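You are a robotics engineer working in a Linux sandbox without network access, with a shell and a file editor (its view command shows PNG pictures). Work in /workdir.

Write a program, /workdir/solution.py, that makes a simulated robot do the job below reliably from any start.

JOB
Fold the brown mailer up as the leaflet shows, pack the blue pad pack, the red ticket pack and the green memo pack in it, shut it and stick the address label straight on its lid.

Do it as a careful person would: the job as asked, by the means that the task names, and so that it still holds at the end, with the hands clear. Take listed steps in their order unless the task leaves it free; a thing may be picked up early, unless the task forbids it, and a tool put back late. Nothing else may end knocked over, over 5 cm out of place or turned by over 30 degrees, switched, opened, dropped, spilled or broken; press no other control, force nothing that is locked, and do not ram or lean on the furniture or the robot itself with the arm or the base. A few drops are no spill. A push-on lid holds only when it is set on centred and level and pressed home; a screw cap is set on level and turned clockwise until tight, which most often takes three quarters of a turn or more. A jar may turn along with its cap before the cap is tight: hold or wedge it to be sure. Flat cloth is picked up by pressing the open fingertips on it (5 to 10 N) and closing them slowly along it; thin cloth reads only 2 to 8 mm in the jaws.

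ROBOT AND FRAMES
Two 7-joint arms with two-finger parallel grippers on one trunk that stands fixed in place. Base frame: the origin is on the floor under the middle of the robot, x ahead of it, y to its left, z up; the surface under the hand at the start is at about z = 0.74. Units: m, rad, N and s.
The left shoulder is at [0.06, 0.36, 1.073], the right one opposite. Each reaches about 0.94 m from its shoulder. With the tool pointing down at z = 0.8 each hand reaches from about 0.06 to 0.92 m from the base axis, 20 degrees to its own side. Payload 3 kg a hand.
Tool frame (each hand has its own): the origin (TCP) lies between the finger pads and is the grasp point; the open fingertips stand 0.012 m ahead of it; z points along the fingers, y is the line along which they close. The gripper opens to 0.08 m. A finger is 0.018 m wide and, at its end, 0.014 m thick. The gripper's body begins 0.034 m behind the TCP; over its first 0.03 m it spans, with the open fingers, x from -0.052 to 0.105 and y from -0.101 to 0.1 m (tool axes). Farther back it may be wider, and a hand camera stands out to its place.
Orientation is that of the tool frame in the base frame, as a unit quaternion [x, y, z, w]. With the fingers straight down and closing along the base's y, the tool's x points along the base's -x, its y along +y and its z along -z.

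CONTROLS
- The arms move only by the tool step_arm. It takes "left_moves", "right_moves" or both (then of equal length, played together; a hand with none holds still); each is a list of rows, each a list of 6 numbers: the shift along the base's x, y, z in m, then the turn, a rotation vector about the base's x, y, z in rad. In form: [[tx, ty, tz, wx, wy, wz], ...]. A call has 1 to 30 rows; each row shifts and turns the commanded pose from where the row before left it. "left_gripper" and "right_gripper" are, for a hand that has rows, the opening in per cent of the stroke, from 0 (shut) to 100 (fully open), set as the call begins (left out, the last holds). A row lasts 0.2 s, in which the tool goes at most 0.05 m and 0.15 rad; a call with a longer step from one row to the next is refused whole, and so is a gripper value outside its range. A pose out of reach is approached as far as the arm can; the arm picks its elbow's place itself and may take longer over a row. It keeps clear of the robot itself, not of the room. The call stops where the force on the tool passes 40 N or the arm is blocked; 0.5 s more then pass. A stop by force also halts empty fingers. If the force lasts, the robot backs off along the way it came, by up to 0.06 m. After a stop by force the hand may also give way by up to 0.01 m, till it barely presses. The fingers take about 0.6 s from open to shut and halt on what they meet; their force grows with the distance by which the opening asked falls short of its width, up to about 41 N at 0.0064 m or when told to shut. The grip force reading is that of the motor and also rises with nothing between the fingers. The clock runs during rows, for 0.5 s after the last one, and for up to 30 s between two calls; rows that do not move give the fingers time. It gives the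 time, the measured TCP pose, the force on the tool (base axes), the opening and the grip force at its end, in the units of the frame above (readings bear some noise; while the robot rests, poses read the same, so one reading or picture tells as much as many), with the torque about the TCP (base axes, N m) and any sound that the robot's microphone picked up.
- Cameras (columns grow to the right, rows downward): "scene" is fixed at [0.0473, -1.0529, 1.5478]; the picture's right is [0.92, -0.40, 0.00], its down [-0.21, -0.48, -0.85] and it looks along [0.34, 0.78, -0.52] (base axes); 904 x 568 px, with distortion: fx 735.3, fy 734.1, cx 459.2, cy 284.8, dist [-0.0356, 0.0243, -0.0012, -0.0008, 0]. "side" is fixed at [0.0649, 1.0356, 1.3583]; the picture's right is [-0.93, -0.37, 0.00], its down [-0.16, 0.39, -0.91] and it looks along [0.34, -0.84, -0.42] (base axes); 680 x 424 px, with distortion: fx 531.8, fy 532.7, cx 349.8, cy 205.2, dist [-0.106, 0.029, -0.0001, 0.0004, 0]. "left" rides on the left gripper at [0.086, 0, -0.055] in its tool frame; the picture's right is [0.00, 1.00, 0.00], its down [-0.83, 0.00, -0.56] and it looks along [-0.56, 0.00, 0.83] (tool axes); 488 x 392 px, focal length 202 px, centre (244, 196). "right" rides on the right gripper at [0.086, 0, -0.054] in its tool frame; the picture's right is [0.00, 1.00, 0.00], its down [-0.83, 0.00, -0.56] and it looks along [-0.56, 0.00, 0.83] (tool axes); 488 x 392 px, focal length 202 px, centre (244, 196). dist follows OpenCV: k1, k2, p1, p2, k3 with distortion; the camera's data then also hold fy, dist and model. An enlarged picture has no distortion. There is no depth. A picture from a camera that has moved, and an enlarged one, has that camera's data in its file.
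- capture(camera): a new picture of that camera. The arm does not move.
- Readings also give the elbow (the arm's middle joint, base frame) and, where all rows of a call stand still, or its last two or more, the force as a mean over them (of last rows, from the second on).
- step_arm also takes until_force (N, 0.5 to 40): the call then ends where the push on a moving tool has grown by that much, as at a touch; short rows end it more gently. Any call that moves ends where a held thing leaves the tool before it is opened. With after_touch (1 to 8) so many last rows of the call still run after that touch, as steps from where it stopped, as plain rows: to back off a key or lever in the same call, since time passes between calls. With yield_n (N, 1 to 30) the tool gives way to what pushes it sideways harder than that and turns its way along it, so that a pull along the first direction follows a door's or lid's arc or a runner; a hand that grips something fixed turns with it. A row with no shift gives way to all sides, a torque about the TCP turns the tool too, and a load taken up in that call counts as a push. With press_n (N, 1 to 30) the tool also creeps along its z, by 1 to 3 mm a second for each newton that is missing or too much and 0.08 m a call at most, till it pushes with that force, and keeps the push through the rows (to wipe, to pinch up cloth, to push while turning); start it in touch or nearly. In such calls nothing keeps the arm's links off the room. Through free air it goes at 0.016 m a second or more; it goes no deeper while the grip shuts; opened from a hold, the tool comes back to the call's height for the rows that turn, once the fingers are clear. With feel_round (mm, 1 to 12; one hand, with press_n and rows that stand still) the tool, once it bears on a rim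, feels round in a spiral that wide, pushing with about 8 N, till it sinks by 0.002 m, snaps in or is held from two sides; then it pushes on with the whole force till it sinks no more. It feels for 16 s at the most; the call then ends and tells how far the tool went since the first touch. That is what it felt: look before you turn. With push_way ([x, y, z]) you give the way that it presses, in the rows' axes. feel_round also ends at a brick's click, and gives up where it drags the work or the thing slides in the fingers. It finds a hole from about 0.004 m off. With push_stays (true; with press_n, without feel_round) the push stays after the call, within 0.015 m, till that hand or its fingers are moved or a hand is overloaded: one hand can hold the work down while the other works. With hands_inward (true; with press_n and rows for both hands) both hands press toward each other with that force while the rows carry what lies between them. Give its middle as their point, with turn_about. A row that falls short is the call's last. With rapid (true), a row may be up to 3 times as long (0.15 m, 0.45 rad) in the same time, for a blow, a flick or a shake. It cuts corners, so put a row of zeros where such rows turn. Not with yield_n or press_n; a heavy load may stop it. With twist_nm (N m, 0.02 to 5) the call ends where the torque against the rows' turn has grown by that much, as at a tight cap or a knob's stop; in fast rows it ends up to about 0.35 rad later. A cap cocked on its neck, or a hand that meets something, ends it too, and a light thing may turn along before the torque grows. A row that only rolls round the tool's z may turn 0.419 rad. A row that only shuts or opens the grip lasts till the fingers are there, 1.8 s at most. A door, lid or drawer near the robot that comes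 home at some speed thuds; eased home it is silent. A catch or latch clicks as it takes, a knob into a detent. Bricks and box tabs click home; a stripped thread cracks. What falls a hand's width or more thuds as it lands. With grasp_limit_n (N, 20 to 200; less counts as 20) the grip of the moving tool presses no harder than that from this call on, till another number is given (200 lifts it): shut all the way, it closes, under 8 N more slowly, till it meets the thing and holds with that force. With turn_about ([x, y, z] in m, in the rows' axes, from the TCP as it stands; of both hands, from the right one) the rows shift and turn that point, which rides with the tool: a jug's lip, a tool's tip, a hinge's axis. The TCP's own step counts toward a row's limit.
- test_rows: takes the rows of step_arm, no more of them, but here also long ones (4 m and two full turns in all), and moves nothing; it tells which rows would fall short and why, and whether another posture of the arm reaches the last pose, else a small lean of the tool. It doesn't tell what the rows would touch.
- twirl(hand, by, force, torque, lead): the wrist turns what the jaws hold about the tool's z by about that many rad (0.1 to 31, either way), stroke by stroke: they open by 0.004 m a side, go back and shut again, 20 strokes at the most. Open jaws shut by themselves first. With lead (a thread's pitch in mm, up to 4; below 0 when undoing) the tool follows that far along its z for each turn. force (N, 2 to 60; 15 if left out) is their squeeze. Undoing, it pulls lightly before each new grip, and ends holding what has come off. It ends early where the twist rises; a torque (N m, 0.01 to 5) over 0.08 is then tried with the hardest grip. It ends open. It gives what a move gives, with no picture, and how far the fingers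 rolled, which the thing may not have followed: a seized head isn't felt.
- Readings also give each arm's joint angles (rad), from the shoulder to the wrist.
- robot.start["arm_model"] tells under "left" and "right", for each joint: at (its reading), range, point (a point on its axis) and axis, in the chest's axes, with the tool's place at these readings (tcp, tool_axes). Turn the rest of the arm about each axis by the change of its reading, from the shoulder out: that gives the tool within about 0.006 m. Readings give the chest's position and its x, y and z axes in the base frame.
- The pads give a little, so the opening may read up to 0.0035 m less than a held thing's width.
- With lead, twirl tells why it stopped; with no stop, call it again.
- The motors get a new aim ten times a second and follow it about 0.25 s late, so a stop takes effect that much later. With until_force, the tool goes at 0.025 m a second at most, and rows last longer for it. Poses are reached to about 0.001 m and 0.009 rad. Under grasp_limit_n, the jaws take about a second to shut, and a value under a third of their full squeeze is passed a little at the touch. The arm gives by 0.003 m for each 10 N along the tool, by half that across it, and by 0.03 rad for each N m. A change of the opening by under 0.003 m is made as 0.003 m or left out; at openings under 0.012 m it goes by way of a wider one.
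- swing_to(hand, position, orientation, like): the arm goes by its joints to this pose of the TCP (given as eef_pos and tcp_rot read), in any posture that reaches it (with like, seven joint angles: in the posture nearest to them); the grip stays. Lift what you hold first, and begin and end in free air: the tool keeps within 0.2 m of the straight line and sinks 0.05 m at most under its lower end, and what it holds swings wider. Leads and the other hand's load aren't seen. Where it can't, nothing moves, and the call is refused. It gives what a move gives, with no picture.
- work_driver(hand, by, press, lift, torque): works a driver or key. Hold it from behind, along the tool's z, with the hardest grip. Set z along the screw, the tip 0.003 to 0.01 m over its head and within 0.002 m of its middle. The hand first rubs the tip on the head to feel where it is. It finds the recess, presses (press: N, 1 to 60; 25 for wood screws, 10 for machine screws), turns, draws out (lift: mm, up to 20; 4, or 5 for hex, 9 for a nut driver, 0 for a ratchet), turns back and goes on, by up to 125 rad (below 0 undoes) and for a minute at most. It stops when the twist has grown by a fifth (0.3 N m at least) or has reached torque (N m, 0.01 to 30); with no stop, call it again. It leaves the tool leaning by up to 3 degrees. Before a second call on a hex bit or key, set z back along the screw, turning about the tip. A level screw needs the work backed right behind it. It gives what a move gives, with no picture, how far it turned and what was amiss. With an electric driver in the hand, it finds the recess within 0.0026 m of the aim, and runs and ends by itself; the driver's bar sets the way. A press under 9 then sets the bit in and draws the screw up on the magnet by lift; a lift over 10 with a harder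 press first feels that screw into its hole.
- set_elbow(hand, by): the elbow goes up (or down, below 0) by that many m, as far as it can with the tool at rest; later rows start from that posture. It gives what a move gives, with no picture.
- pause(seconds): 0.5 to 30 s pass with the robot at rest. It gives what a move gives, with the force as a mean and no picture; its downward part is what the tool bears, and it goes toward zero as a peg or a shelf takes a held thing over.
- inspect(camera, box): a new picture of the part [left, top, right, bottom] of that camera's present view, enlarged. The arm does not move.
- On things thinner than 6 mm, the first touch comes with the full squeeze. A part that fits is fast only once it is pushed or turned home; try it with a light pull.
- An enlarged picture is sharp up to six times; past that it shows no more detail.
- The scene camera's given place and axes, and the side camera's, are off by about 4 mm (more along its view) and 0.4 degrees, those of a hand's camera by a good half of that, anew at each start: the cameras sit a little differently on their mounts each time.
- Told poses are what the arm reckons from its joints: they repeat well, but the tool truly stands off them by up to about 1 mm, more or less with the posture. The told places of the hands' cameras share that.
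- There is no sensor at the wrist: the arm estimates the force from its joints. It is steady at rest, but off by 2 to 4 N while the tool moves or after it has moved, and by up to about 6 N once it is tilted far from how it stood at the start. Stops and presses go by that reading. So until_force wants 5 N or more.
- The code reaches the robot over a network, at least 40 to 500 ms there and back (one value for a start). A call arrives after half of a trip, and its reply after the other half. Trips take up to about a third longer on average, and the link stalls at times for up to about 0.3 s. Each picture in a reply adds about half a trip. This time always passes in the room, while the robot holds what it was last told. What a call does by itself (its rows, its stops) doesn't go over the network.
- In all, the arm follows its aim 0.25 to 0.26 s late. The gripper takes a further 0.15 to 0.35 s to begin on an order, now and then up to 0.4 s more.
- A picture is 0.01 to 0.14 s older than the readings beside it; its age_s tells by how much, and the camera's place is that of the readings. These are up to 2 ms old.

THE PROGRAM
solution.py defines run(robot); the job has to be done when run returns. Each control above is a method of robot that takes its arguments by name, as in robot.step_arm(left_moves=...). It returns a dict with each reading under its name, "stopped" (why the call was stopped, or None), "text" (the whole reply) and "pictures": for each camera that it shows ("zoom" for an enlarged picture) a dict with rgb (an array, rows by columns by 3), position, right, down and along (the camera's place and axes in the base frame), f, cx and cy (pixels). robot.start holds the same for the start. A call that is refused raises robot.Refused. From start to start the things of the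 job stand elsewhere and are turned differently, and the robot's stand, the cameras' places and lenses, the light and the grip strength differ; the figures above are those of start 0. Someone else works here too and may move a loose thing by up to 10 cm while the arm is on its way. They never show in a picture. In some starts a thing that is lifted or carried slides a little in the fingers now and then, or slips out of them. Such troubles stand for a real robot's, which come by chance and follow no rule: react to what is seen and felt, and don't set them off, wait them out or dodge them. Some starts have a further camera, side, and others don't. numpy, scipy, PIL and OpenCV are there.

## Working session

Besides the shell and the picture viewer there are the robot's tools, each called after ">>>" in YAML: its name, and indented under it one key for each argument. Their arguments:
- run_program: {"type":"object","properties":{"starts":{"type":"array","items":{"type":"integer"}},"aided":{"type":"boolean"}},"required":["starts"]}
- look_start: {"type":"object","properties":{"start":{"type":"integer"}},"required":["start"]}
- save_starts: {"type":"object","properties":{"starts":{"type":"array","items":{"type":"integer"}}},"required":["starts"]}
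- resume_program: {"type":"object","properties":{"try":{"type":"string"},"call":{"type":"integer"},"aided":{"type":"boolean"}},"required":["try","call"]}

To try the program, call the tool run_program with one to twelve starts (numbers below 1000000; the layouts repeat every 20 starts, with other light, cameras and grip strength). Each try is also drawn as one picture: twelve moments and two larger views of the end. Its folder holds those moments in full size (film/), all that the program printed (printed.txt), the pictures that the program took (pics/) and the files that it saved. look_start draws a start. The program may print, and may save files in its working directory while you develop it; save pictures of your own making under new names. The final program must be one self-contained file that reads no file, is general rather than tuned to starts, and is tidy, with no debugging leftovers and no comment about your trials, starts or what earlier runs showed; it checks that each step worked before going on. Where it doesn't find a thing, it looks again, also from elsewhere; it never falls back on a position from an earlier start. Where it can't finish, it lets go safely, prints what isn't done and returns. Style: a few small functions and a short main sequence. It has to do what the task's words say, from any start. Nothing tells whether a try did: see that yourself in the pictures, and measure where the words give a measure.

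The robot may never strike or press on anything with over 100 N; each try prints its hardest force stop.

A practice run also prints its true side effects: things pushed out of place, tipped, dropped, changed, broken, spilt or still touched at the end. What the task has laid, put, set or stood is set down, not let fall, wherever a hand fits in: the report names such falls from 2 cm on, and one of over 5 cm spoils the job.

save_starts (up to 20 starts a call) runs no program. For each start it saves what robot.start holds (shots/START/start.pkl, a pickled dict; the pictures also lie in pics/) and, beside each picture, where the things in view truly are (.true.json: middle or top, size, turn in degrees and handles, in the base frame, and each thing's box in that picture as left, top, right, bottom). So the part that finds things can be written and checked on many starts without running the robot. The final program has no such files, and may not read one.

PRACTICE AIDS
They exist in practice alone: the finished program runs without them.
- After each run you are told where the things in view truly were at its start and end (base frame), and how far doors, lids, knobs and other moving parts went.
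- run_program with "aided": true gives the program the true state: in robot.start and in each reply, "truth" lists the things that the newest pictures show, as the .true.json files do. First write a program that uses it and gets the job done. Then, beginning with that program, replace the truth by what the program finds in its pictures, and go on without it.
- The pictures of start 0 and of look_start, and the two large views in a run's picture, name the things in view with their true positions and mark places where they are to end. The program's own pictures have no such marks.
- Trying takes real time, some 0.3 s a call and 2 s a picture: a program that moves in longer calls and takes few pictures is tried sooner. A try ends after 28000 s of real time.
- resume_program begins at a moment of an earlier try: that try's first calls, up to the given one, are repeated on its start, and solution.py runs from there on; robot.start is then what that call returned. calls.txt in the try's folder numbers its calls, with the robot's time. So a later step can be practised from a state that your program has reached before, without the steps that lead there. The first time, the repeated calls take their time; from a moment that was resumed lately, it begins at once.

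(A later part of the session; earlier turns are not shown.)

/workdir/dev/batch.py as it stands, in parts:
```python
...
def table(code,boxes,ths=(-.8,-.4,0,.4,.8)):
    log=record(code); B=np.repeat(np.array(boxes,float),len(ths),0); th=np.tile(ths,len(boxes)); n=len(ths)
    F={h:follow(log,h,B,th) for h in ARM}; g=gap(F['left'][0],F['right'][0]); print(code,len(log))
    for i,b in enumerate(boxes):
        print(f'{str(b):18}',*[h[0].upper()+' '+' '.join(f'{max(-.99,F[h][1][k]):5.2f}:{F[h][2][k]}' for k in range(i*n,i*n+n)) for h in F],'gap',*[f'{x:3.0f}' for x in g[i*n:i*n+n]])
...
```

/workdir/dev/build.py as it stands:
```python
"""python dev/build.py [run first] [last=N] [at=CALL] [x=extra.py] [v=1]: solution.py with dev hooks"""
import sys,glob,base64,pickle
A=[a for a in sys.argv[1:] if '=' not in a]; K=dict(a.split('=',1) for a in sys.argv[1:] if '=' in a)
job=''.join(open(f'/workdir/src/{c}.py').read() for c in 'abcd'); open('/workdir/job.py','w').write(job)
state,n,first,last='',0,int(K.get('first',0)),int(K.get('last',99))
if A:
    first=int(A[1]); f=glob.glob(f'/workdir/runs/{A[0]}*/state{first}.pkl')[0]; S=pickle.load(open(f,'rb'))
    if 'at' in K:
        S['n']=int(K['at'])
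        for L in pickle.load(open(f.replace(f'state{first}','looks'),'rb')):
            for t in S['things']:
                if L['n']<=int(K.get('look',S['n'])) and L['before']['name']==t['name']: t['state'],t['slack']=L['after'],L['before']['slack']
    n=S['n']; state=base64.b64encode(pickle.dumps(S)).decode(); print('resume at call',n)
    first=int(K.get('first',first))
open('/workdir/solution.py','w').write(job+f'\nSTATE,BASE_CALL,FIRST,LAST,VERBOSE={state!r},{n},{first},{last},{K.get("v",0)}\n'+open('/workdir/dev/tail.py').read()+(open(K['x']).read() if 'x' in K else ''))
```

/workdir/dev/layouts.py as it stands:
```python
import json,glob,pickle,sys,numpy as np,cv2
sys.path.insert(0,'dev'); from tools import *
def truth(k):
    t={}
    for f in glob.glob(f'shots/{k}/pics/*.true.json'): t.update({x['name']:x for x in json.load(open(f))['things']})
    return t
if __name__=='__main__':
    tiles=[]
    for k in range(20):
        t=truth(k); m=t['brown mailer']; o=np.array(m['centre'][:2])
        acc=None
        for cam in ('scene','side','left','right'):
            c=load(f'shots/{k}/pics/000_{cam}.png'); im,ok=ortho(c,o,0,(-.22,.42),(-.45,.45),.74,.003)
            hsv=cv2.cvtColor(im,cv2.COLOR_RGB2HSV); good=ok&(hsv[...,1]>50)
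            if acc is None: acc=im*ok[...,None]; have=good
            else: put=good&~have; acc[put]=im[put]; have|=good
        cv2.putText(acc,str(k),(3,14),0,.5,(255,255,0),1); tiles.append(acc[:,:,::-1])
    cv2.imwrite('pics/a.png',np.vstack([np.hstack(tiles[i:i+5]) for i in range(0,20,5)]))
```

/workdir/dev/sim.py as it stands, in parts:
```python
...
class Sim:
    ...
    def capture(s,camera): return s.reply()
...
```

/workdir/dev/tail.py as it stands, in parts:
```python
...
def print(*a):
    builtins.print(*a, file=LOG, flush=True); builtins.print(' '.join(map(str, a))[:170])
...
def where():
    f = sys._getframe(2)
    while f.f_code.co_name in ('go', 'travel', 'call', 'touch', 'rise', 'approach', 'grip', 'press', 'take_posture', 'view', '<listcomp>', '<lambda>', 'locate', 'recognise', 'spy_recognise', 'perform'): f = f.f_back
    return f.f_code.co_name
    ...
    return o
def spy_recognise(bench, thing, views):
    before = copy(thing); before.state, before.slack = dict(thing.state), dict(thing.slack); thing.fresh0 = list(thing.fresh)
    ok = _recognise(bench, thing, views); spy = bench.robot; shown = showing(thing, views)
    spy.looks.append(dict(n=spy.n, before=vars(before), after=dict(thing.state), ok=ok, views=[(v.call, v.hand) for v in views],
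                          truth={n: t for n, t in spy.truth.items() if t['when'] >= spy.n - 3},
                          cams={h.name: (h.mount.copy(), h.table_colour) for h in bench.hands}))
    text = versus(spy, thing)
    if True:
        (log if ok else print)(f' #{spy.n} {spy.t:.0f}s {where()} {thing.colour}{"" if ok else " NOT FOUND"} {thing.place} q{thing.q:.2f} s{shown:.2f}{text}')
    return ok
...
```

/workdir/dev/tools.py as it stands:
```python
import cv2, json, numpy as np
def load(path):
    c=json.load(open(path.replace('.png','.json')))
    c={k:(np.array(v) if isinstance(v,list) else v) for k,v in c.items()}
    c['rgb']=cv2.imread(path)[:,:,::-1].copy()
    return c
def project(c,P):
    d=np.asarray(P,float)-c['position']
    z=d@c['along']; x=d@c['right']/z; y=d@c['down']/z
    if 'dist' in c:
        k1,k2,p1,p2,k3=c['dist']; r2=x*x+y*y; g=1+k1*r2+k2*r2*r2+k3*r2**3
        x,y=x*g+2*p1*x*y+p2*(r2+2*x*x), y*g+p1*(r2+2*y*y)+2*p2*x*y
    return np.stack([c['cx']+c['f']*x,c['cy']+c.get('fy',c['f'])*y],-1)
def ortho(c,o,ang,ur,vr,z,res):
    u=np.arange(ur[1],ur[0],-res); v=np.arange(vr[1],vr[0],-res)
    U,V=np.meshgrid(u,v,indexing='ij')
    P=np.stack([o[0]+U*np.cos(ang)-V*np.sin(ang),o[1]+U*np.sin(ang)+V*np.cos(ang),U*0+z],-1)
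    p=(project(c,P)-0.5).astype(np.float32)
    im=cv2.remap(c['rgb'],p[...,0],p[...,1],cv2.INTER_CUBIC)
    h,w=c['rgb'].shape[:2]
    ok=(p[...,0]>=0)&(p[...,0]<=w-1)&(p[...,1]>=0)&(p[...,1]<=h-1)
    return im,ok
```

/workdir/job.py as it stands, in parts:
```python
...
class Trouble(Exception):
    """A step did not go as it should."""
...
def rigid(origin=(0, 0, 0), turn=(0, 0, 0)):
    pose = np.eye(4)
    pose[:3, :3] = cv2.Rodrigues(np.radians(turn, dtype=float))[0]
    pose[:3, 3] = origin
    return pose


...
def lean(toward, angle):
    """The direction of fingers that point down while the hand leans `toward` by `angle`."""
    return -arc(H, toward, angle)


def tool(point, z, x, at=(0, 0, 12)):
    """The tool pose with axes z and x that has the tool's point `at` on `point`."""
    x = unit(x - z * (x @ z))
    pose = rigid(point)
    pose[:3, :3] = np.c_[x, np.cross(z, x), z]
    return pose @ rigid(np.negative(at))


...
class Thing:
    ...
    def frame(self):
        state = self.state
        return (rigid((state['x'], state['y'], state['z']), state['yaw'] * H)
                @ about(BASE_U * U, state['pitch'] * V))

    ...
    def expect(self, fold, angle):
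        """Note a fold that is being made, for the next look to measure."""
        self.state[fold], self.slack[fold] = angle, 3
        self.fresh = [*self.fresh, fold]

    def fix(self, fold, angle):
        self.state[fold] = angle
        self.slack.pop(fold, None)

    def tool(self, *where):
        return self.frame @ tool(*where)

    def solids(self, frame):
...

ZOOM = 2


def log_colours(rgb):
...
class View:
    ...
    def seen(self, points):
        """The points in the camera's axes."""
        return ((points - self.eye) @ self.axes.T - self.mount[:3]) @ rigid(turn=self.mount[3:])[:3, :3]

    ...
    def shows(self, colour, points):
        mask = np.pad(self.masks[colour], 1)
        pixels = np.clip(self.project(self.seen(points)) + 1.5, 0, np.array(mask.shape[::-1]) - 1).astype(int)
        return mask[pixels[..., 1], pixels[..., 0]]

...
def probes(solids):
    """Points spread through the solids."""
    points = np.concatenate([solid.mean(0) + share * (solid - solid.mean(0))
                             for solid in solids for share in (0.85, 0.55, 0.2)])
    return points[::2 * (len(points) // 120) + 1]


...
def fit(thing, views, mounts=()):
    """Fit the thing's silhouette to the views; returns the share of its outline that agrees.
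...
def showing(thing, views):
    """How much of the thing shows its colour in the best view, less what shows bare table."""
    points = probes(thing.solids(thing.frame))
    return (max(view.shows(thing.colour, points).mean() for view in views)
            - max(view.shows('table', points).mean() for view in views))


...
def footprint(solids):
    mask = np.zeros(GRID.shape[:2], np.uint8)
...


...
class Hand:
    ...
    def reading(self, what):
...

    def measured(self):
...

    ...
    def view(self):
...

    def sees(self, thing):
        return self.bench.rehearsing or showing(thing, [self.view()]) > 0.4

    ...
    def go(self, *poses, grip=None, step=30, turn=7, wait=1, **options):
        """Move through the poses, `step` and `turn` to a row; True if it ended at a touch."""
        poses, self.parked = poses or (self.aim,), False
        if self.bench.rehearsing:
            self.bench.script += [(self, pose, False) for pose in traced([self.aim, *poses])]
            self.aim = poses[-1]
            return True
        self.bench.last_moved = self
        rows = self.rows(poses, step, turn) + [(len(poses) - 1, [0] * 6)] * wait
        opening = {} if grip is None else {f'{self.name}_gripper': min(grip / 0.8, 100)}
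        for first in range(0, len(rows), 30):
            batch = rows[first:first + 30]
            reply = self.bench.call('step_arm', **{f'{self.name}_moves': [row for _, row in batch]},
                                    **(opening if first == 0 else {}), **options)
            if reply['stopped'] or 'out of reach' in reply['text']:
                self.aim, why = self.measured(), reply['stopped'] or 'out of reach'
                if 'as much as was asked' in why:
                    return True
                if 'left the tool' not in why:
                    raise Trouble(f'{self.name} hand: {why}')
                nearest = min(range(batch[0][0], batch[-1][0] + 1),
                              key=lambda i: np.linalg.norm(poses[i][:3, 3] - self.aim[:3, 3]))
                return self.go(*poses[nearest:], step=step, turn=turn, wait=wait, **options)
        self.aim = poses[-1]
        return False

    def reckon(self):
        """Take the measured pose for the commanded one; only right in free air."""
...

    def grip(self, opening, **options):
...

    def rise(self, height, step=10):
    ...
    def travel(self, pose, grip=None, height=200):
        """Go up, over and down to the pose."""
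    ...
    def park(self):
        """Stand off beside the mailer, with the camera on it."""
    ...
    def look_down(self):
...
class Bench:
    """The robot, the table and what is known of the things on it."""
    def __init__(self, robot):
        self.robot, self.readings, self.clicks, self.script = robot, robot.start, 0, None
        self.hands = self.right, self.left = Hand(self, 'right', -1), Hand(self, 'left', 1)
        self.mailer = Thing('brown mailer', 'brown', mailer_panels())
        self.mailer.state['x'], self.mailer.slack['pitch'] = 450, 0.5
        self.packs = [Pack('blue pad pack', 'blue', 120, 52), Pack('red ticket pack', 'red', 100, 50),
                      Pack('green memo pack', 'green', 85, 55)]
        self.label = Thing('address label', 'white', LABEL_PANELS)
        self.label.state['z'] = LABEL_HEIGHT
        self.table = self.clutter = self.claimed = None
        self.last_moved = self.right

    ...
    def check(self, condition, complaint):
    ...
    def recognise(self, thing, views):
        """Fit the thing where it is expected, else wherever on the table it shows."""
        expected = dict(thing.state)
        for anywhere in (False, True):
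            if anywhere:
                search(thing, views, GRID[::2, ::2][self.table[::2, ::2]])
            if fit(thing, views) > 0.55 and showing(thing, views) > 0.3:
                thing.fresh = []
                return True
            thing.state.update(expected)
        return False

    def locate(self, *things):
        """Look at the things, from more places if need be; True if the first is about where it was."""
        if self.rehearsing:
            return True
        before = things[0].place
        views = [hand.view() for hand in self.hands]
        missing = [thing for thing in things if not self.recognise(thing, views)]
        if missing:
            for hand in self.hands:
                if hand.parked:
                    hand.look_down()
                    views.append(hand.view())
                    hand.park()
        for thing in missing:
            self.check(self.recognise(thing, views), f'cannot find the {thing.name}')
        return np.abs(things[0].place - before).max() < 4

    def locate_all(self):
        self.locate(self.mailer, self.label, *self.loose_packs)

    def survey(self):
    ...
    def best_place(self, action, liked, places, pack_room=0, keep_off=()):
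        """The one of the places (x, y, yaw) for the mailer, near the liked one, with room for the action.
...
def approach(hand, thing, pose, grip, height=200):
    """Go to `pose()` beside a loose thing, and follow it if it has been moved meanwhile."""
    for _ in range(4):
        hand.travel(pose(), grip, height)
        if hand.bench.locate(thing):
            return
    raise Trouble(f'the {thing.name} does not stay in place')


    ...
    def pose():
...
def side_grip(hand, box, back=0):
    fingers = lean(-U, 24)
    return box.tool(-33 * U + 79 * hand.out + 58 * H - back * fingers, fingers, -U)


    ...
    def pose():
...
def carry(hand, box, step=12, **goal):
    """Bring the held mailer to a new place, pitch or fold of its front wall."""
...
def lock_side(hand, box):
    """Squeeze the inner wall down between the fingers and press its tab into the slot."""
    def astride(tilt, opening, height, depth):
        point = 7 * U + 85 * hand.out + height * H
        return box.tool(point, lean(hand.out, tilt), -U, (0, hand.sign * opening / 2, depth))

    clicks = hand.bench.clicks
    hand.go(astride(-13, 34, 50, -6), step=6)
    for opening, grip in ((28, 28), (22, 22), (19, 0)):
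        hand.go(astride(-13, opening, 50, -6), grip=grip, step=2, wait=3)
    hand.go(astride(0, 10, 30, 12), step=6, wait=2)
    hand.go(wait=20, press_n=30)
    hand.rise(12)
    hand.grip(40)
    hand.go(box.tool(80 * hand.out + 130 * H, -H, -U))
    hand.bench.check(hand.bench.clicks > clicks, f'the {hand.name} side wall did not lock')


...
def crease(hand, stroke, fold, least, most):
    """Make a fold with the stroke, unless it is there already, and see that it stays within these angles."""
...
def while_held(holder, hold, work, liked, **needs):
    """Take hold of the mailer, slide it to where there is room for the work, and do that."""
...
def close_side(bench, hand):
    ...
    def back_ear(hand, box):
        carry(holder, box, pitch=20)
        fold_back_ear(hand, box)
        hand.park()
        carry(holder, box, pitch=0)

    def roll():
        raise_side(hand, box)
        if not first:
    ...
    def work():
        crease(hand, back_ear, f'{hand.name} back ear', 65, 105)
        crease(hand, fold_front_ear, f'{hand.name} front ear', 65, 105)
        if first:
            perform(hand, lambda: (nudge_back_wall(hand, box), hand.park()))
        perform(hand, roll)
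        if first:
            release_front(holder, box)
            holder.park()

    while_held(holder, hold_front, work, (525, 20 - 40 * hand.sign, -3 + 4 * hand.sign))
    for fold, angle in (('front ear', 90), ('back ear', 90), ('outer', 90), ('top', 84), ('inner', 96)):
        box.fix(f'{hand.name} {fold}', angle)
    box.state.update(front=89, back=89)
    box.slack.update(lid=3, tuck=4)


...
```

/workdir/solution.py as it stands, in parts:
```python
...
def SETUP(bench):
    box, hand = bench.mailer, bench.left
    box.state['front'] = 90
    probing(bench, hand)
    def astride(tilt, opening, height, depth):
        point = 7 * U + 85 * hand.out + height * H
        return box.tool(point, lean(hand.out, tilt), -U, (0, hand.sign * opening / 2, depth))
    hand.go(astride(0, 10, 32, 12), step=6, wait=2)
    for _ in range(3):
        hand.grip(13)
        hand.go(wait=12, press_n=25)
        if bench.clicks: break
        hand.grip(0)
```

View /workdir/pics/a.png

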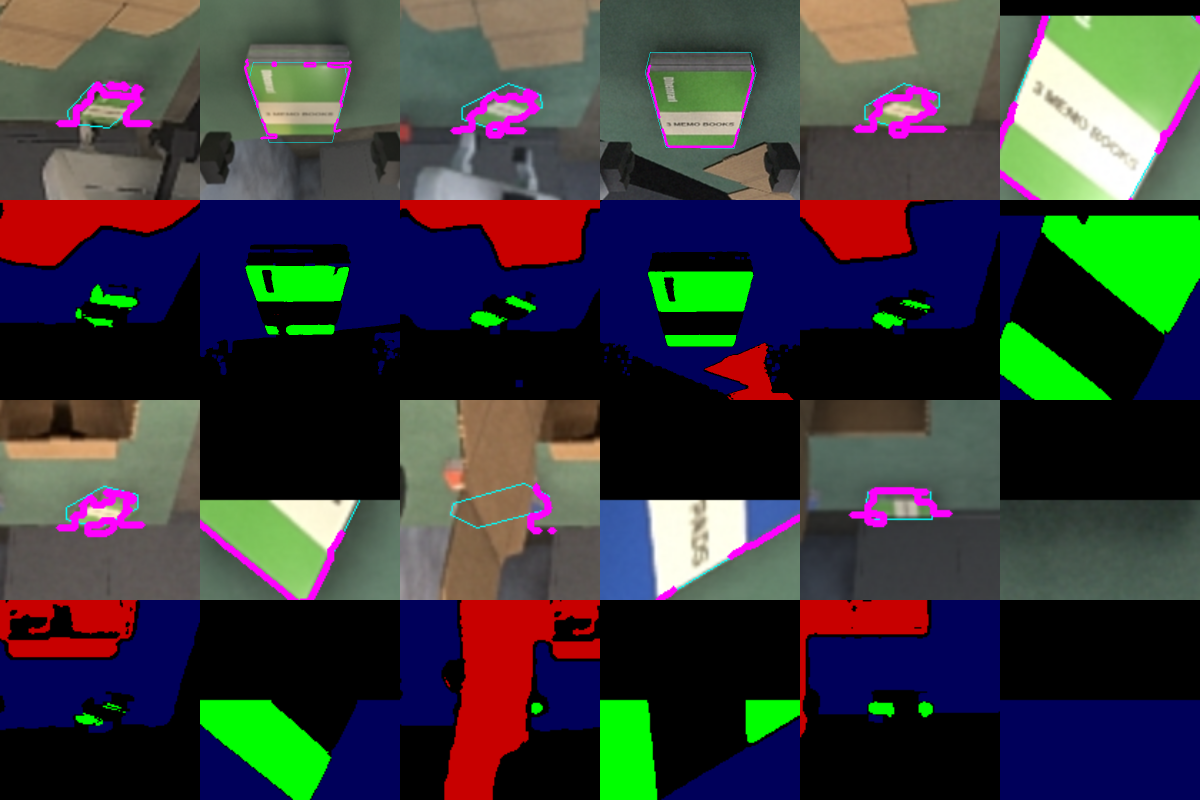

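```bash
cd /workdir && export OMP_NUM_THREADS=1 OPENBLAS_NUM_THREADS=1 && python - <<'E'
import sys; sys.path.insert(0,'dev'); from sub import sub
sub('a','''    """How much of the thing shows its colour in the best view, less what shows bare table."""
    points = probes(thing.solids(thing.frame))
    return (max(view.shows(thing.colour, points).mean() for view in views)
            - max(view.shows('table', points).mean() for view in views))
''','''    """How much of the thing shows its colour, less what shows bare table, in the best view."""
    points = probes(thing.solids(thing.frame))
    return max(view.shows(thing.colour, points).mean() - view.shows('table', points).mean() for view in views)
''')
sub('b',"showing(thing, [self.view()]) > 0.4","showing(thing, [self.view()]) > 0.3")
sub('b',"if 'as much as was asked' in why:","if 'as much as was asked' in why or 'press_n' in options:")
sub('c','''            if fit(thing, views) > 0.55 and showing(thing, views) > 0.3:
''','''            near = [view for view in views if view.seen(thing.frame[:3, 3])[2] < FARTHEST]
            if near and fit(thing, near) > 0.55 and showing(thing, near) > 0.22:
''')
sub('a',"ZOOM = 2\n","ZOOM = 2\nFARTHEST = 680\n")
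sub('c','''    def locate(self, *things):
        """Look at the things, from more places if need be; True if the first is about where it was."""
        if self.rehearsing:
            return True
        before = things[0].place
        views = [hand.view() for hand in self.hands]
        missing = [thing for thing in things if not self.recognise(thing, views)]
        if missing:
            for hand in self.hands:
                if hand.parked:
                    hand.look_down()
                    views.append(hand.view())
                    hand.park()
        for thing in missing:
            self.check(self.recognise(thing, views), f'cannot find the {thing.name}')
        return np.abs(things[0].place - before).max() < 4

    def locate_all(self):
        self.locate(self.mailer, self.label, *self.loose_packs)
''','''    def look(self, *things):
        """Look at the things from where the hands are; returns those that are not seen."""
        if self.rehearsing:
            return []
        self.views = [hand.view() for hand in self.hands]
        return [thing for thing in things if not self.recognise(thing, self.views)]

    def locate(self, *things, others=()):
        """Find the things, from more places if need be; the others are only noted where they show."""
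        missing = [thing for thing in self.look(*things, *others) if thing in things]
        for hand in self.hands[::-1]:
            if missing and hand.parked:
                hand.look_down()
                self.views.append(hand.view())
                hand.park()
                missing = [thing for thing in missing if not self.recognise(thing, self.views)]
        if missing:
            raise Trouble(f'cannot find the {missing[0].name}')

    def locate_all(self):
        self.locate(self.mailer, others=self.loose_packs)
''')
sub('c',"self.table = self.clutter = self.claimed = None","self.views = self.table = self.clutter = self.claimed = None")
sub('c','''        hand.travel(pose(), grip, height)
        if hand.bench.locate(thing):
            return
''','''        before = thing.place
        hand.travel(pose(), grip, height)
        if hand.bench.look(thing):
            hand.park()
            hand.bench.locate(thing)
        elif np.abs(thing.place - before).max() < 4:
            return
''')
sub('c','''    fingers = lean(-U, 24)
    return box.tool(-33 * U + 79 * hand.out + 58 * H - back * fingers, fingers, -U)''','''    fingers = lean(-U, 25)
    return box.tool(-29.5 * U + 80 * hand.out + 62 * H - back * fingers, fingers, -U)''')
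sub('c','''    """Squeeze the inner wall down between the fingers and press its tab into the slot."""
''','''    """Squeeze the inner wall down between the fingers and press its tab home with the palm.

    Shut fingers steer the tab over the slot, but only loose ones let it sink in.
    """
''')
sub('c','''    hand.go(astride(0, 10, 30, 12), step=6, wait=2)
    hand.go(wait=20, press_n=30)
    hand.rise(12)
    hand.grip(40)
    hand.go(box.tool(80 * hand.out + 130 * H, -H, -U))
    hand.bench.check(hand.bench.clicks > clicks, f'the {hand.name} side wall did not lock')
''','''    hand.go(astride(0, 10, 32, 12), step=6, wait=2)
    for force in (22, 27, 30, 30, 30):
        hand.grip(13)
        hand.go(wait=12, press_n=force)
        if hand.bench.clicks > clicks:
            break
        hand.grip(0)
    locked = hand.bench.rehearsing or hand.bench.clicks > clicks
    for fold in ('outer', 'top', 'inner'):
        (box.fix if locked else box.expect)(f'{hand.name} {fold}', 90 if locked else 55)
    hand.go(astride(0, 10, 42, 12), grip=40, step=6, wait=3)
    hand.go(box.tool(80 * hand.out + 130 * H, -H, -U))
    hand.bench.check(locked, f'the {hand.name} side wall did not lock')
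''')
sub('d','''        carry(holder, box, pitch=0)

    def roll():''','''        carry(holder, box, pitch=0)
        box.expect('back', box.state['back'])

    def roll():''')
sub('d','''        crease(hand, back_ear, f'{hand.name} back ear', 65, 105)
        crease(hand, fold_front_ear, f'{hand.name} front ear', 65, 105)''','''        crease(hand, back_ear, f'{hand.name} back ear', 60, 120)
        crease(hand, fold_front_ear, f'{hand.name} front ear', 60, 120)''')
sub('d','''    while_held(holder, hold_front, work, (525, 20 - 40 * hand.sign, -3 + 4 * hand.sign))
    for fold, angle in (('front ear', 90), ('back ear', 90), ('outer', 90), ('top', 84), ('inner', 96)):
        box.fix(f'{hand.name} {fold}', angle)
''','''    if box.state[f'{hand.name} outer'] != 90:
        while_held(holder, hold_front, work, (525, 20 - 40 * hand.sign, -3 + 4 * hand.sign))
    for ear in ('front ear', 'back ear'):
        box.fix(f'{hand.name} {ear}', 90)
''')
E
cat > dev/e.py <<'E'
def SETUP(bench):
    box, hand = bench.mailer, bench.left
    def show(tag):
        F = hand.reading('force'); p = hand.measured()[:3, 3]; bench.robot.capture(camera='scene'); m = bench.robot.truth['brown mailer']
        print(tag, 'F', F, 'tool', p, 'box', 1000 * np.array(m['centre'][:2]), m['yaw'])
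    show('touch')
    for k, s in enumerate(((-40, 20), (40, -20), (0, 40), (0, -40))):
        hand.go(wait=6, press_n=12); show('pressed'); hand.reckon()
        hand.go(rigid((*s, -3.6)) @ hand.aim, step=4); show(f'plain {s}'); hand.reckon()
    for k, s in enumerate(((-40, 20), (40, -20))):
        hand.go(rigid((*s, 0)) @ hand.aim, step=4, press_n=13, push_way=[0, 0, -1]); show(f'press {s}'); hand.reckon()
E
python dev/build.py 073_start4 2 at=39 last=0 x=dev/e.py
```

```text
resume at call 39
```

>>> resume_program:
  try: "073_start4"
  call: 39
  aided: true

```text
start 4: the program ran to its end; ended at 102 s after 8 calls; force stops 1, the hardest at 40 N; side effects: mailer is still touched; picture: runs/077_start4/film.png
truly, at the start (base frame, m): brown mailer middle [0.526, 0.002, 0.741], turned -77.0 degrees; blue pad pack middle [0.634, 0.336, 0.748], turned -149.0 degrees; brown mailer inside top [0.529, 0.003, 0.743], turned -77.0 degrees; red ticket pack middle [0.63, 0.238, 0.748], turned 179.0 degrees; green memo pack middle [0.443, 0.35, 0.748], turned -125.0 degrees; address label middle [0.632, -0.226, 0.816], turned -82.0 degrees; brown mailer right wall top middle [0.562, -0.151, 0.741], turned to -0.0 degrees (shut 90.0, open 0.0); brown mailer right outer wall middle [0.553, -0.114, 0.741], turned to -0.0 degrees (shut 90.0, open 0.0); brown mailer right front ear middle [0.466, -0.117, 0.741], turned to -0.0 degrees (shut 90.0, open 0.0); brown mailer right inner wall middle [0.57, -0.188, 0.741], turned to -0.0 degrees (shut 90.0, open 0.0); label feeder middle [0.685, -0.219, 0.777], turned -82.0 degrees; brown mailer right back ear middle [0.632, -0.078, 0.741], turned to 0.0 degrees (shut 90.0, open 0.0); brown mailer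 front wall middle [0.441, -0.017, 0.741], turned to 0.0 degrees (shut 90.0, open 0.0); brown mailer left inner wall middle [0.481, 0.193, 0.741], turned to -0.0 degrees (shut 90.0, open 0.0); brown mailer back wall middle [0.61, 0.022, 0.741], turned to -0.0 degrees (shut 90.0, open 0.0); brown mailer left wall top middle [0.49, 0.156, 0.741], turned to -0.0 degrees (shut 90.0, open 0.0)
truly, at the end (base frame, m): brown mailer middle [0.417, 0.023, 0.741], turned -77.0 degrees; blue pad pack middle [0.634, 0.336, 0.748], turned -149.0 degrees; brown mailer inside top [0.421, 0.024, 0.743], turned -77.0 degrees; red ticket pack middle [0.63, 0.238, 0.748], turned 179.0 degrees; green memo pack middle [0.443, 0.35, 0.748], turned -125.0 degrees; address label middle [0.632, -0.226, 0.816], turned -82.0 degrees; brown mailer back wall middle [0.502, 0.042, 0.741], turned to -0.0 degrees (shut 90.0, open 0.0); brown mailer front wall middle [0.333, 0.003, 0.742], turned to 0.0 degrees (shut 90.0, open 0.0); brown mailer left outer wall middle [0.39, 0.139, 0.742], turned to 0.0 degrees (shut 90.0, open 0.0); brown mailer right outer wall middle [0.444, -0.093, 0.742], turned to 0.0 degrees (shut 90.0, open 0.0); brown mailer left back ear middle [0.477, 0.142, 0.742], turned to 0.0 degrees (shut 90.0, open 0.0); brown mailer right back ear middle [0.523, -0.058, 0.742], turned to 0.0 degrees (shut 90.0, open 0.0); brown mailer left front ear middle [0.311, 0.104, 0.742], turned to 0.0 degrees (shut 90.0, open 0.0); brown mailer right front ear middle [0.357, -0.096, 0.742], turned to 0.0 degrees (shut 90.0, open 0.0); brown mailer left wall top middle [0.382, 0.177, 0.742], turned to 0.0 degrees (shut 90.0, open 0.0); brown mailer right wall top middle [0.452, -0.131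, 0.742], turned to 0.0 degrees (shut 90.0, open 0.0)
truly, parts that move: brown mailer right wall top turns from 90 (shut) to 0 (open) degrees: -0 at the start, -0 to -0 on the way, 0 at the end; brown mailer right outer wall turns from 90 (shut) to 0 (open) degrees: -0 at the start, -0 to -0 on the way, 0 at the end; brown mailer right front ear turns from 90 (shut) to 0 (open) degrees: -0 at the start, -0 to -0 on the way, 0 at the end; brown mailer right inner wall turns from 90 (shut) to 0 (open) degrees: -0 at the start, -0 to -0 on the way, 0 at the end; brown mailer right back ear turns from 90 (shut) to 0 (open) degrees: 0 at the start, 0 to 0 on the way, 0 at the end; brown mailer front wall turns from 90 (shut) to 0 (open) degrees: 0 at the start, 0 to 0 on the way, 0 at the end; brown mailer left inner wall turns from 90 (shut) to 0 (open) degrees: -0 at the start, -0 to -0 on the way, 0 at the end; brown mailer back wall turns from 90 (shut) to 0 (open) degrees: -0 at the start, -0 to -0 on the way, -0 at the end
touch F [-0.1 -1.4 -0.2] tool [453.1  15.   15.1] box [444.  13.] -77.0
pressed F [-1.8  0.1 11.2] tool [453.1  15.   15. ] box [444.  13.] -77.0
plain (-40, 20) F [ 6.4 -3.6 17.6] tool [418.   33.2  15. ] box [412.  26.] -77.0
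pressed F [ 4.1 -2.  12. ] tool [415.5  34.9  14.9] box [410.  27.] -77.0
   #47 SETUP stopped in row 6 (left hand): the force on the tool passed its limit at 40 N (the readings []
Traceback (most recent call last):
  File "solution.py", line 1741, in run
    SETUP(bench); i = FIRST - 1
    ~~~~~^^^^^^^
  File "solution.py", line 1776, in SETUP
    hand.go(rigid((*s, -3.6)) @ hand.aim, step=4); show(f'plain {s}'); hand.reckon()
    ~~~~~~~^^^^^^^^^^^^^^^^^^^^^^^^^^^^^^^^^^^^^^
  File "solution.py", line 605, in go
    raise Trouble(f'{self.name} hand: {why}')
<run_path>.Trouble: left hand: stopped in row 6 (left hand): the force on the tool passed its limit at 40 N (the readings are from after the stop); the commanded pose is now the measured one
```

```bash
cd /workdir && cat > dev/e.py <<'E'
def SETUP(bench):
    box, hand = bench.mailer, bench.left
    def show(tag):
        F = hand.reading('force'); p = hand.measured()[:3, 3]; bench.robot.capture(camera='scene'); m = bench.robot.truth['brown mailer']
        print(tag, 'F', F, 'tool', p, 'box', 1000 * np.array(m['centre'][:2]), m['yaw'])
    for f, st in ((9, 4), (9, 2.5), (14, 2.5)):
      for k, s in enumerate(((-40, 0), (40, 0), (0, 40), (0, -40))):
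        hand.go(wait=6, press_n=f, push_way=[0, 0, -1]); hand.reckon()
        hand.go(rigid((*s, 0)) @ hand.aim, step=st, press_n=f, push_way=[0, 0, -1]); show(f'press {f} {st} {s}'); hand.reckon()
E
python dev/build.py 073_start4 2 at=39 last=0 x=dev/e.py
```

```text
resume at call 39
```

>>> resume_program:
  try: "073_start4"
  call: 39
  aided: true

```text
start 4: the program ran to its end; ended at 161 s after 36 calls; force stops 2, the hardest at 40 N; side effects: mailer is still touched; picture: runs/078_start4/film.png
truly, at the start (base frame, m): brown mailer middle [0.526, 0.002, 0.741], turned -77.0 degrees; blue pad pack middle [0.634, 0.336, 0.748], turned -149.0 degrees; brown mailer inside top [0.529, 0.003, 0.743], turned -77.0 degrees; red ticket pack middle [0.63, 0.238, 0.748], turned 179.0 degrees; green memo pack middle [0.443, 0.35, 0.748], turned -125.0 degrees; address label middle [0.632, -0.226, 0.816], turned -82.0 degrees; brown mailer right wall top middle [0.562, -0.151, 0.741], turned to -0.0 degrees (shut 90.0, open 0.0); brown mailer right outer wall middle [0.553, -0.114, 0.741], turned to -0.0 degrees (shut 90.0, open 0.0); brown mailer right front ear middle [0.466, -0.117, 0.741], turned to -0.0 degrees (shut 90.0, open 0.0); brown mailer right inner wall middle [0.57, -0.188, 0.741], turned to -0.0 degrees (shut 90.0, open 0.0); label feeder middle [0.685, -0.219, 0.777], turned -82.0 degrees; brown mailer right back ear middle [0.632, -0.078, 0.741], turned to 0.0 degrees (shut 90.0, open 0.0); brown mailer front wall middle [0.441, -0.017, 0.741], turned to 0.0 degrees (shut 90.0, open 0.0); brown mailer left inner wall middle [0.481, 0.193, 0.741], turned to -0.0 degrees (shut 90.0, open 0.0); brown mailer back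 wall middle [0.61, 0.022, 0.741], turned to -0.0 degrees (shut 90.0, open 0.0); brown mailer left wall top middle [0.49, 0.156, 0.741], turned to -0.0 degrees (shut 90.0, open 0.0)
truly, at the end (base frame, m): brown mailer middle [0.418, -0.014, 0.741], turned -77.0 degrees; blue pad pack middle [0.634, 0.336, 0.748], turned -149.0 degrees; brown mailer inside top [0.422, -0.013, 0.743], turned -77.0 degrees; red ticket pack middle [0.63, 0.238, 0.748], turned 179.0 degrees; green memo pack middle [0.443, 0.35, 0.748], turned -125.0 degrees; address label middle [0.632, -0.226, 0.816], turned -82.0 degrees; brown mailer back wall middle [0.503, 0.005, 0.741], turned to -0.0 degrees (shut 90.0, open 0.0); brown mailer front wall middle [0.334, -0.033, 0.742], turned to 0.0 degrees (shut 90.0, open 0.0); brown mailer right outer wall middle [0.444, -0.13, 0.742], turned to 0.0 degrees (shut 90.0, open 0.0); brown mailer right back ear middle [0.524, -0.096, 0.742], turned to 0.0 degrees (shut 90.0, open 0.0); brown mailer right front ear middle [0.357, -0.133, 0.742], turned to 0.0 degrees (shut 90.0, open 0.0); brown mailer left outer wall middle [0.392, 0.102, 0.742], turned to 0.0 degrees (shut 90.0, open 0.0); brown mailer left back ear middle [0.479, 0.105, 0.742], turned to 0.0 degrees (shut 90.0, open 0.0); brown mailer right wall top middle [0.452, -0.168, 0.742], turned to 0.0 degrees (shut 90.0, open 0.0); brown mailer left front ear middle [0.312, 0.067, 0.742], turned to 0.0 degrees (shut 90.0, open 0.0); brown mailer lid middle [0.586, 0.023, 0.742], turned to 0.0 degrees (shut 90.0, open 0.0)
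truly, parts that move: brown mailer right wall top turns from 90 (shut) to 0 (open) degrees: -0 at the start, -0 to -0 on the way, 0 at the end; brown mailer right outer wall turns from 90 (shut) to 0 (open) degrees: -0 at the start, -0 to -0 on the way, 0 at the end; brown mailer right front ear turns from 90 (shut) to 0 (open) degrees: -0 at the start, -0 to -0 on the way, 0 at the end; brown mailer right inner wall turns from 90 (shut) to 0 (open) degrees: -0 at the start, -0 to -0 on the way, -0 at the end; brown mailer right back ear turns from 90 (shut) to 0 (open) degrees: 0 at the start, 0 to 0 on the way, 0 at the end; brown mailer front wall turns from 90 (shut) to 0 (open) degrees: 0 at the start, 0 to 0 on the way, 0 at the end; brown mailer left inner wall turns from 90 (shut) to 0 (open) degrees: -0 at the start, -0 to -0 on the way, -0 at the end; brown mailer back wall turns from 90 (shut) to 0 (open) degrees: -0 at the start, -0 to -0 on the way, -0 at the end
press 9 4 (-40, 0) F [ 1.9 -0.4  8.4] tool [414.7  15.2  15. ] box [413.  10.] -77.0
press 9 4 (40, 0) F [-3.8 -1.1  8.2] tool [452.3  14.8  15.1] box [443.  12.] -77.0
press 9 4 (0, 40) F [-1.7 -5.4  8.3] tool [453.1  53.5  15.1] box [446.  36.] -78.0
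press 9 4 (0, -40) F [0.2 2.9 8.4] tool [453.7  16.4  15. ] box [444.  14.] -77.0
press 9 2.5 (-40, 0) F [ 3.2 -0.2  9.1] tool [413.2  15.1  15. ] box [410.  11.] -77.0
   #56 SETUP stopped in row 8 (left hand): the force on the tool passed its limit at 40 N (the readings []
press 9 2.5 (40, 0) F [-1.7 -0.7  1.1] tool [426.8  14.4  15.2] box [420.  11.] -77.0
press 9 2.5 (0, 40) F [-0.1 -3.8  6.8] tool [426.9  53.7  15.1] box [423.  36.] -78.0
press 9 2.5 (0, -40) F [-0.4  2.7  9.7] tool [427.3  14.7  15. ] box [422.  16.] -78.0
press 14 2.5 (-40, 0) F [ 4.2  0.9 15.1] tool [388.2  12.9  15.1] box [384.  12.] -78.0
press 14 2.5 (40, 0) F [-5.6 -1.7 11.8] tool [426.1  12.6  15.1] box [418.  15.] -78.0
   #71 SETUP stopped in row 2 (left hand): the force on the tool passed its limit at 40 N (the readings []
press 14 2.5 (0, 40) F [-0.5 -1.8  1.6] tool [426.1  13.   15.2] box [418.  15.] -78.0
press 14 2.5 (0, -40) F [ 0.9  3.4 12.8] tool [427.8 -27.2  15.1] box [418. -14.] -77.0
END #75 160s cpu 0
```

```bash
cd /workdir && export OMP_NUM_THREADS=1 OPENBLAS_NUM_THREADS=1 && python - <<'E'
import sys; sys.path.insert(0,'dev'); from sub import sub
sub('c','''    """Shift the mailer under pressing fingertips."""''','''    """Shift the mailer under pressing fingertips; it lags behind them by about a fifth."""''')
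sub('c','''    shift = (place['x'] - box.state['x'], place['y'] - box.state['y'], 0)
    hand.go(rigid(shift) @ hand.aim, step=4, press_n=13, push_way=[0, 0, -1])
''','''    shift = np.array([place['x'] - box.state['x'], place['y'] - box.state['y'], 0])
    hand.go(wait=4, press_n=12, push_way=[0, 0, -1])
    hand.go(rigid(1.2 * shift) @ hand.aim, step=4, press_n=12, push_way=[0, 0, -1])
''')
sub('d','''    bench.locate_all()
    for _ in range(3):
        place = bench.best_place(work''','''    bench.locate_all()
    for _ in range(5):
        place = bench.best_place(work''')
sub('d','''    bench.locate_all()
    bench.claimed = footprint([])''','''    bench.locate(*bench.packs)
    bench.claimed = footprint([])''')
E
python - <<'E'
s=open('/workdir/dev/tail.py').read()
s=s.replace("'locate', 'recognise'","'locate', 'look', 'recognise'").replace("def spy_recognise(bench, thing, views):\n","def spy_recognise(bench, thing, views):\n    thing.q = 0\n")
open('/workdir/dev/tail.py','w').write(s)
E
python dev/build.py && cat dev/dryall.py && cd dev && timeout 500 python dryall.py "(0,4,9,17)"
```

```text
from dry2 import *
from tools import load
import os
def maps(k):
    f=f'/tmp/map{k}.pkl'
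    if not os.path.exists(f):
        V_=[]
        for c in('scene','side','left','right'):
            p=load(f'/workdir/shots/{k}/pics/000_{c}.png')
            if 'dist' in p: p['rgb']=cv2.undistort(p['rgb'],np.array([[p['f'],0,p['cx']],[0,p['f'],p['cy']],[0,0,1]]),p['dist'])
            V_.append(View(p,table_colour(p['rgb']),np.zeros(6)))
        pickle.dump(bare_table(V_),open(f,'wb'))
    return pickle.load(open(f,'rb'))
def setup(k):
    os.chdir('/workdir'); t=truth(k); b=Bench(Dry(k))
    for th in(b.mailer,*b.packs,b.label):
        x=t.get(th.name); w=x['yaw']+90*(th in(b.mailer,b.label)); th.state.update(x=x['centre'][0]*1000,y=x['centre'][1]*1000,yaw=(w+90)%180-90)
    bare=maps(k); cols=[c.argmax() for c in bare.T[70:200] if c.any()]; e=int(np.percentile(cols,25))
    b.table=footprint([GRID[bare]]); b.table[:e]=False; b.table[e:e+60,40:int(np.argwhere(bare)[:,1].max())]=True
    m=b.mailer.state; b.clutter=(GRID[...,0]>m['x']+320)&shrunk(b.table,5)&~bare&(abs(GRID[...,1]-m['y']-30)<170); b.clutter=grown(shrunk(b.clutter,5),5)
    for h in b.hands: h.look_down()
    for h in b.hands: h.park()
    return b,100+5*e
def one(k):
    b,edge=setup(k); r=b.robot; out=[f'== {k}']; info={}
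    orig=job.lack
    for name,stage in STAGES[1:]:
        was=[p.place for p in b.packs]; r.reset(); stage(b); o=''
        if name=='make room': o=''.join(f' {p.colour[0]}>{p.place[0]:.0f},{p.place[1]:.0f}' for p,w in zip(b.packs,was) if any(p.place!=w)); b.cost=0
        if r.lim[0]<.05: o+=f' LIM{r.lim[0]}:{r.lim[2]}'
        if r.sv[0]<15: o+=f' SV{r.sv[0]}:{r.sv[1]}'
        if r.gap[0]<15: o+=f' GAP{r.gap[0]}:{r.gap[1]}'
        if r.mast<225: o+=f' MAST{r.mast:.0f}'
        if r.low<250: o+=f' LOW{r.low:.0f}'
        if r.err>1: o+=f' ERR{r.err:.0f}'
        p=b.mailer.place
        if o or getattr(b,'cost',0)>9 or 'back' in name or 'side' in name: out.append(f'{name.split()[-2][:2]+name.split()[-1][:2]}({p[0]:.0f},{p[1]:.0f},{p[2]:.0f})'+(f'c{b.cost:.0f}' if getattr(b,'cost',0)>9 else '')+o)
        b.cost=0
    return out[0]+f' t={r.t:.0f} '+' '.join(out[1:])
if __name__=='__main__':
    src=open('/workdir/job.py').read().replace("        best = places[","        self.cost=cost.min()\n        best = places[")
    exec(src,job.__dict__); globals().update({k:v for k,v in vars(job).items() if k[0]!='_'}); import dry2; dry2.Bench=job.Bench; dry2.Hand=job.Hand; believe()
    from multiprocessing import Pool
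    with Pool(2) as P:
        for o in P.imap(one,eval(sys.argv[1])): print(o,flush=True)multiprocessing.pool.RemoteTraceback: 
"""
Traceback (most recent call last):
  File "/workdir/dev/dryall.py", line 28, in one
    was=[p.place for p in b.packs]; r.reset(); stage(b); o=''
                                               ~~~~~^^^
  File "<string>", line 1421, in make_room
  File "<string>", line 739, in rehearse
  File "<string>", line 1421, in <lambda>
  File "<string>", line 1439, in raise_front_wall
  File "<string>", line 1400, in drag_to
  File "<string>", line 778, in locate_all
TypeError: believe.<locals>.locate() got an unexpected keyword argument 'others'
"""

The above exception was the direct cause of the following exception:

Traceback (most recent call last):
  File "/workdir/dev/dryall.py", line 45, in <module>
    for o in P.imap(one,eval(sys.argv[1])): print(o,flush=True)
             ~~~~~~^^^^^^^^^^^^^^^^^^^^^^^
TypeError: believe.<locals>.locate() got an unexpected keyword argument 'others'
```

```bash
cd /workdir && cat dev/dry2.py
```

```text
"""Kinematics-only robot for job.py; vision is replaced by belief."""
import sys,pickle,time,numpy as np
sys.path[:0]=['/workdir','/workdir/dev']
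import job; from job import *
from layouts import truth
np.set_printoptions(precision=2,suppress=True,linewidth=200)
class Refused(Exception): pass
class Dry:
    Refused=Refused
    def __init__(s,k=18):
        s.start=pickle.load(open(f'/workdir/shots/{k}/start.pkl','rb')); s.t=0
        s.arm={h:Arm(s.start['arm_model'][h],np.array(s.start['chest position']),g) for h,g in(('left',1),('right',-1))}
        s.q={h:np.array([s.start[h+'_joint angles']]) for h in s.arm}; s.cmd={}
        for h,a in s.arm.items():
            x,R,_,_=a.forward(s.q[h]); s.cmd[h]=rigid(x[0]); s.cmd[h][:3,:3]=Rotation.from_matrix(R[0]).as_matrix()
        s.start.update(s.reply()); s.reset()
    def reset(s): s.lim=(9,''); s.sv=(999,''); s.gap=(999,''); s.err=0; s.swings=0; s.mast=999; s.low=999
    def reply(s,stopped=None):
        r={'stopped':stopped,'text':'click','time_s':s.t}
        for h in s.arm:
            r[h+'_eef_pos']=(s.cmd[h][:3,3]+TABLE)/1000; r[h+'_tcp_rot']=Rotation.from_matrix(s.cmd[h][:3,:3]).as_quat(); r[h+'_joint angles']=s.q[h][0]; r[h+'_gripper_width']=.005
        return r
    def follow(s,h):
        a=s.arm[h]
        for _ in range(8):
            q,J=a.toward(s.q[h],s.cmd[h]); q=np.clip(q,a.limits[:,0],a.limits[:,1]); d=np.abs(q-s.q[h]).max(); s.q[h]=q
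            if d<.02: break
        else: s.err=max(s.err,np.linalg.norm(a.forward(q)[0]-s.cmd[h][:3,3]))
        m=np.minimum(q-a.limits[:,0],a.limits[:,1]-q)[0]; w=s.where()
        s.lim=min(s.lim,(float(round(m.min(),2)),int(s.t),f'{h[0]}{m.argmin()+1} {w}')); s.sv=min(s.sv,(round(np.linalg.svd(J[0],compute_uv=False)[-1]),f'{h[0]} {w}'))
        A,B=[s.arm[x].balls(s.q[x])[0] for x in s.arm]; G=np.linalg.norm(A[:,None]-B,axis=2)-RADII[:,None]-RADII
        for X in(A,B): s.mast=min(s.mast,np.hypot(X[3,0]+230,X[3,1])); s.low=min(s.low,X[3,2])
        s.gap=min(s.gap,(round(min(G[:5].min(),G[:,:5].min())),f'{h[0]} {w}'))
    def where(s):
        f=sys._getframe(3)
        while f.f_code.co_name in('go','travel','call','touch','rise','approach','grip','press','take_posture'): f=f.f_back
        return f.f_code.co_name
    def step_arm(s,left_moves=None,right_moves=None,until_force=None,**kw):
        h,rows=('left',left_moves) if left_moves else ('right',right_moves); s.t+=.2*len(rows)+.8
        for r in rows:
            assert np.linalg.norm(r[:3])<=.05 and np.linalg.norm(r[3:])<=.15
            if any(r): s.cmd[h]=moved(s.cmd[h],np.array(r[:3])*1000,np.degrees(r[3:])); s.follow(h)
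        if until_force and until_force<10: s.cmd[h]=rigid(8*H)@s.cmd[h]; return s.reply('as much as was asked')
        return s.reply()
    def swing_to(s,hand,position,orientation,like):
        s.q[hand]=np.array([like]); s.follow(hand); s.t+=6; s.swings+=1; return s.reply()
def believe():
    def locate(self,*things):
        for t in things: t.fresh=[]
        return True
    Bench.locate=locate; Hand.holds=lambda *a:True; Hand.view=lambda s:None; job.showing=lambda t,*a:t.colour!='white'; Bench.recognise=lambda s,t,v:True
def bench_at(x,y,yaw,k=18):
    b=Bench(Dry(k)); b.mailer.state.update(x=x,y=y,yaw=yaw)
    for h in b.hands: h.park()
    return b
```

```bash
cd /workdir && export OMP_NUM_THREADS=1 OPENBLAS_NUM_THREADS=1 && python - <<'E'
s=open('/workdir/dev/dry2.py').read()
s=s.replace("""    def locate(self,*things):
        for t in things: t.fresh=[]
        return True
    Bench.locate=locate;""","""    def locate(self,*things):
        for t in things: t.fresh=[]
        return []
    Bench.look=locate;""")
open('/workdir/dev/dry2.py','w').write(s)
E
cd dev && timeout 500 python dryall.py "(0,4,9,17)"; cd ..; python dev/build.py
```

```text
== 0 t=1121 maro(363,-102,-20) b>495,325 r>720,235 g>630,295 SV10:l park frwa(349,28,-20) MAST219 bawa(462,40,8) MAST214 lesi(522,-20,0) risi(522,76,-15)
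== 4 t=1052 bawa(450,-8,8) lesi(510,-56,8) risi(510,88,-15)
== 9 t=1140 maro(481,87,-33) r>735,220 g>540,385 frwa(427,67,-33) GAP8:r park bawa(450,112,-8) lesi(522,-20,0) risi(522,64,-15)
== 17 t=1162 maro(378,-78,13) b>735,250 r>585,310 g>450,295 bawa(462,52,30) lesi(534,4,0) risi(522,100,-15)
```

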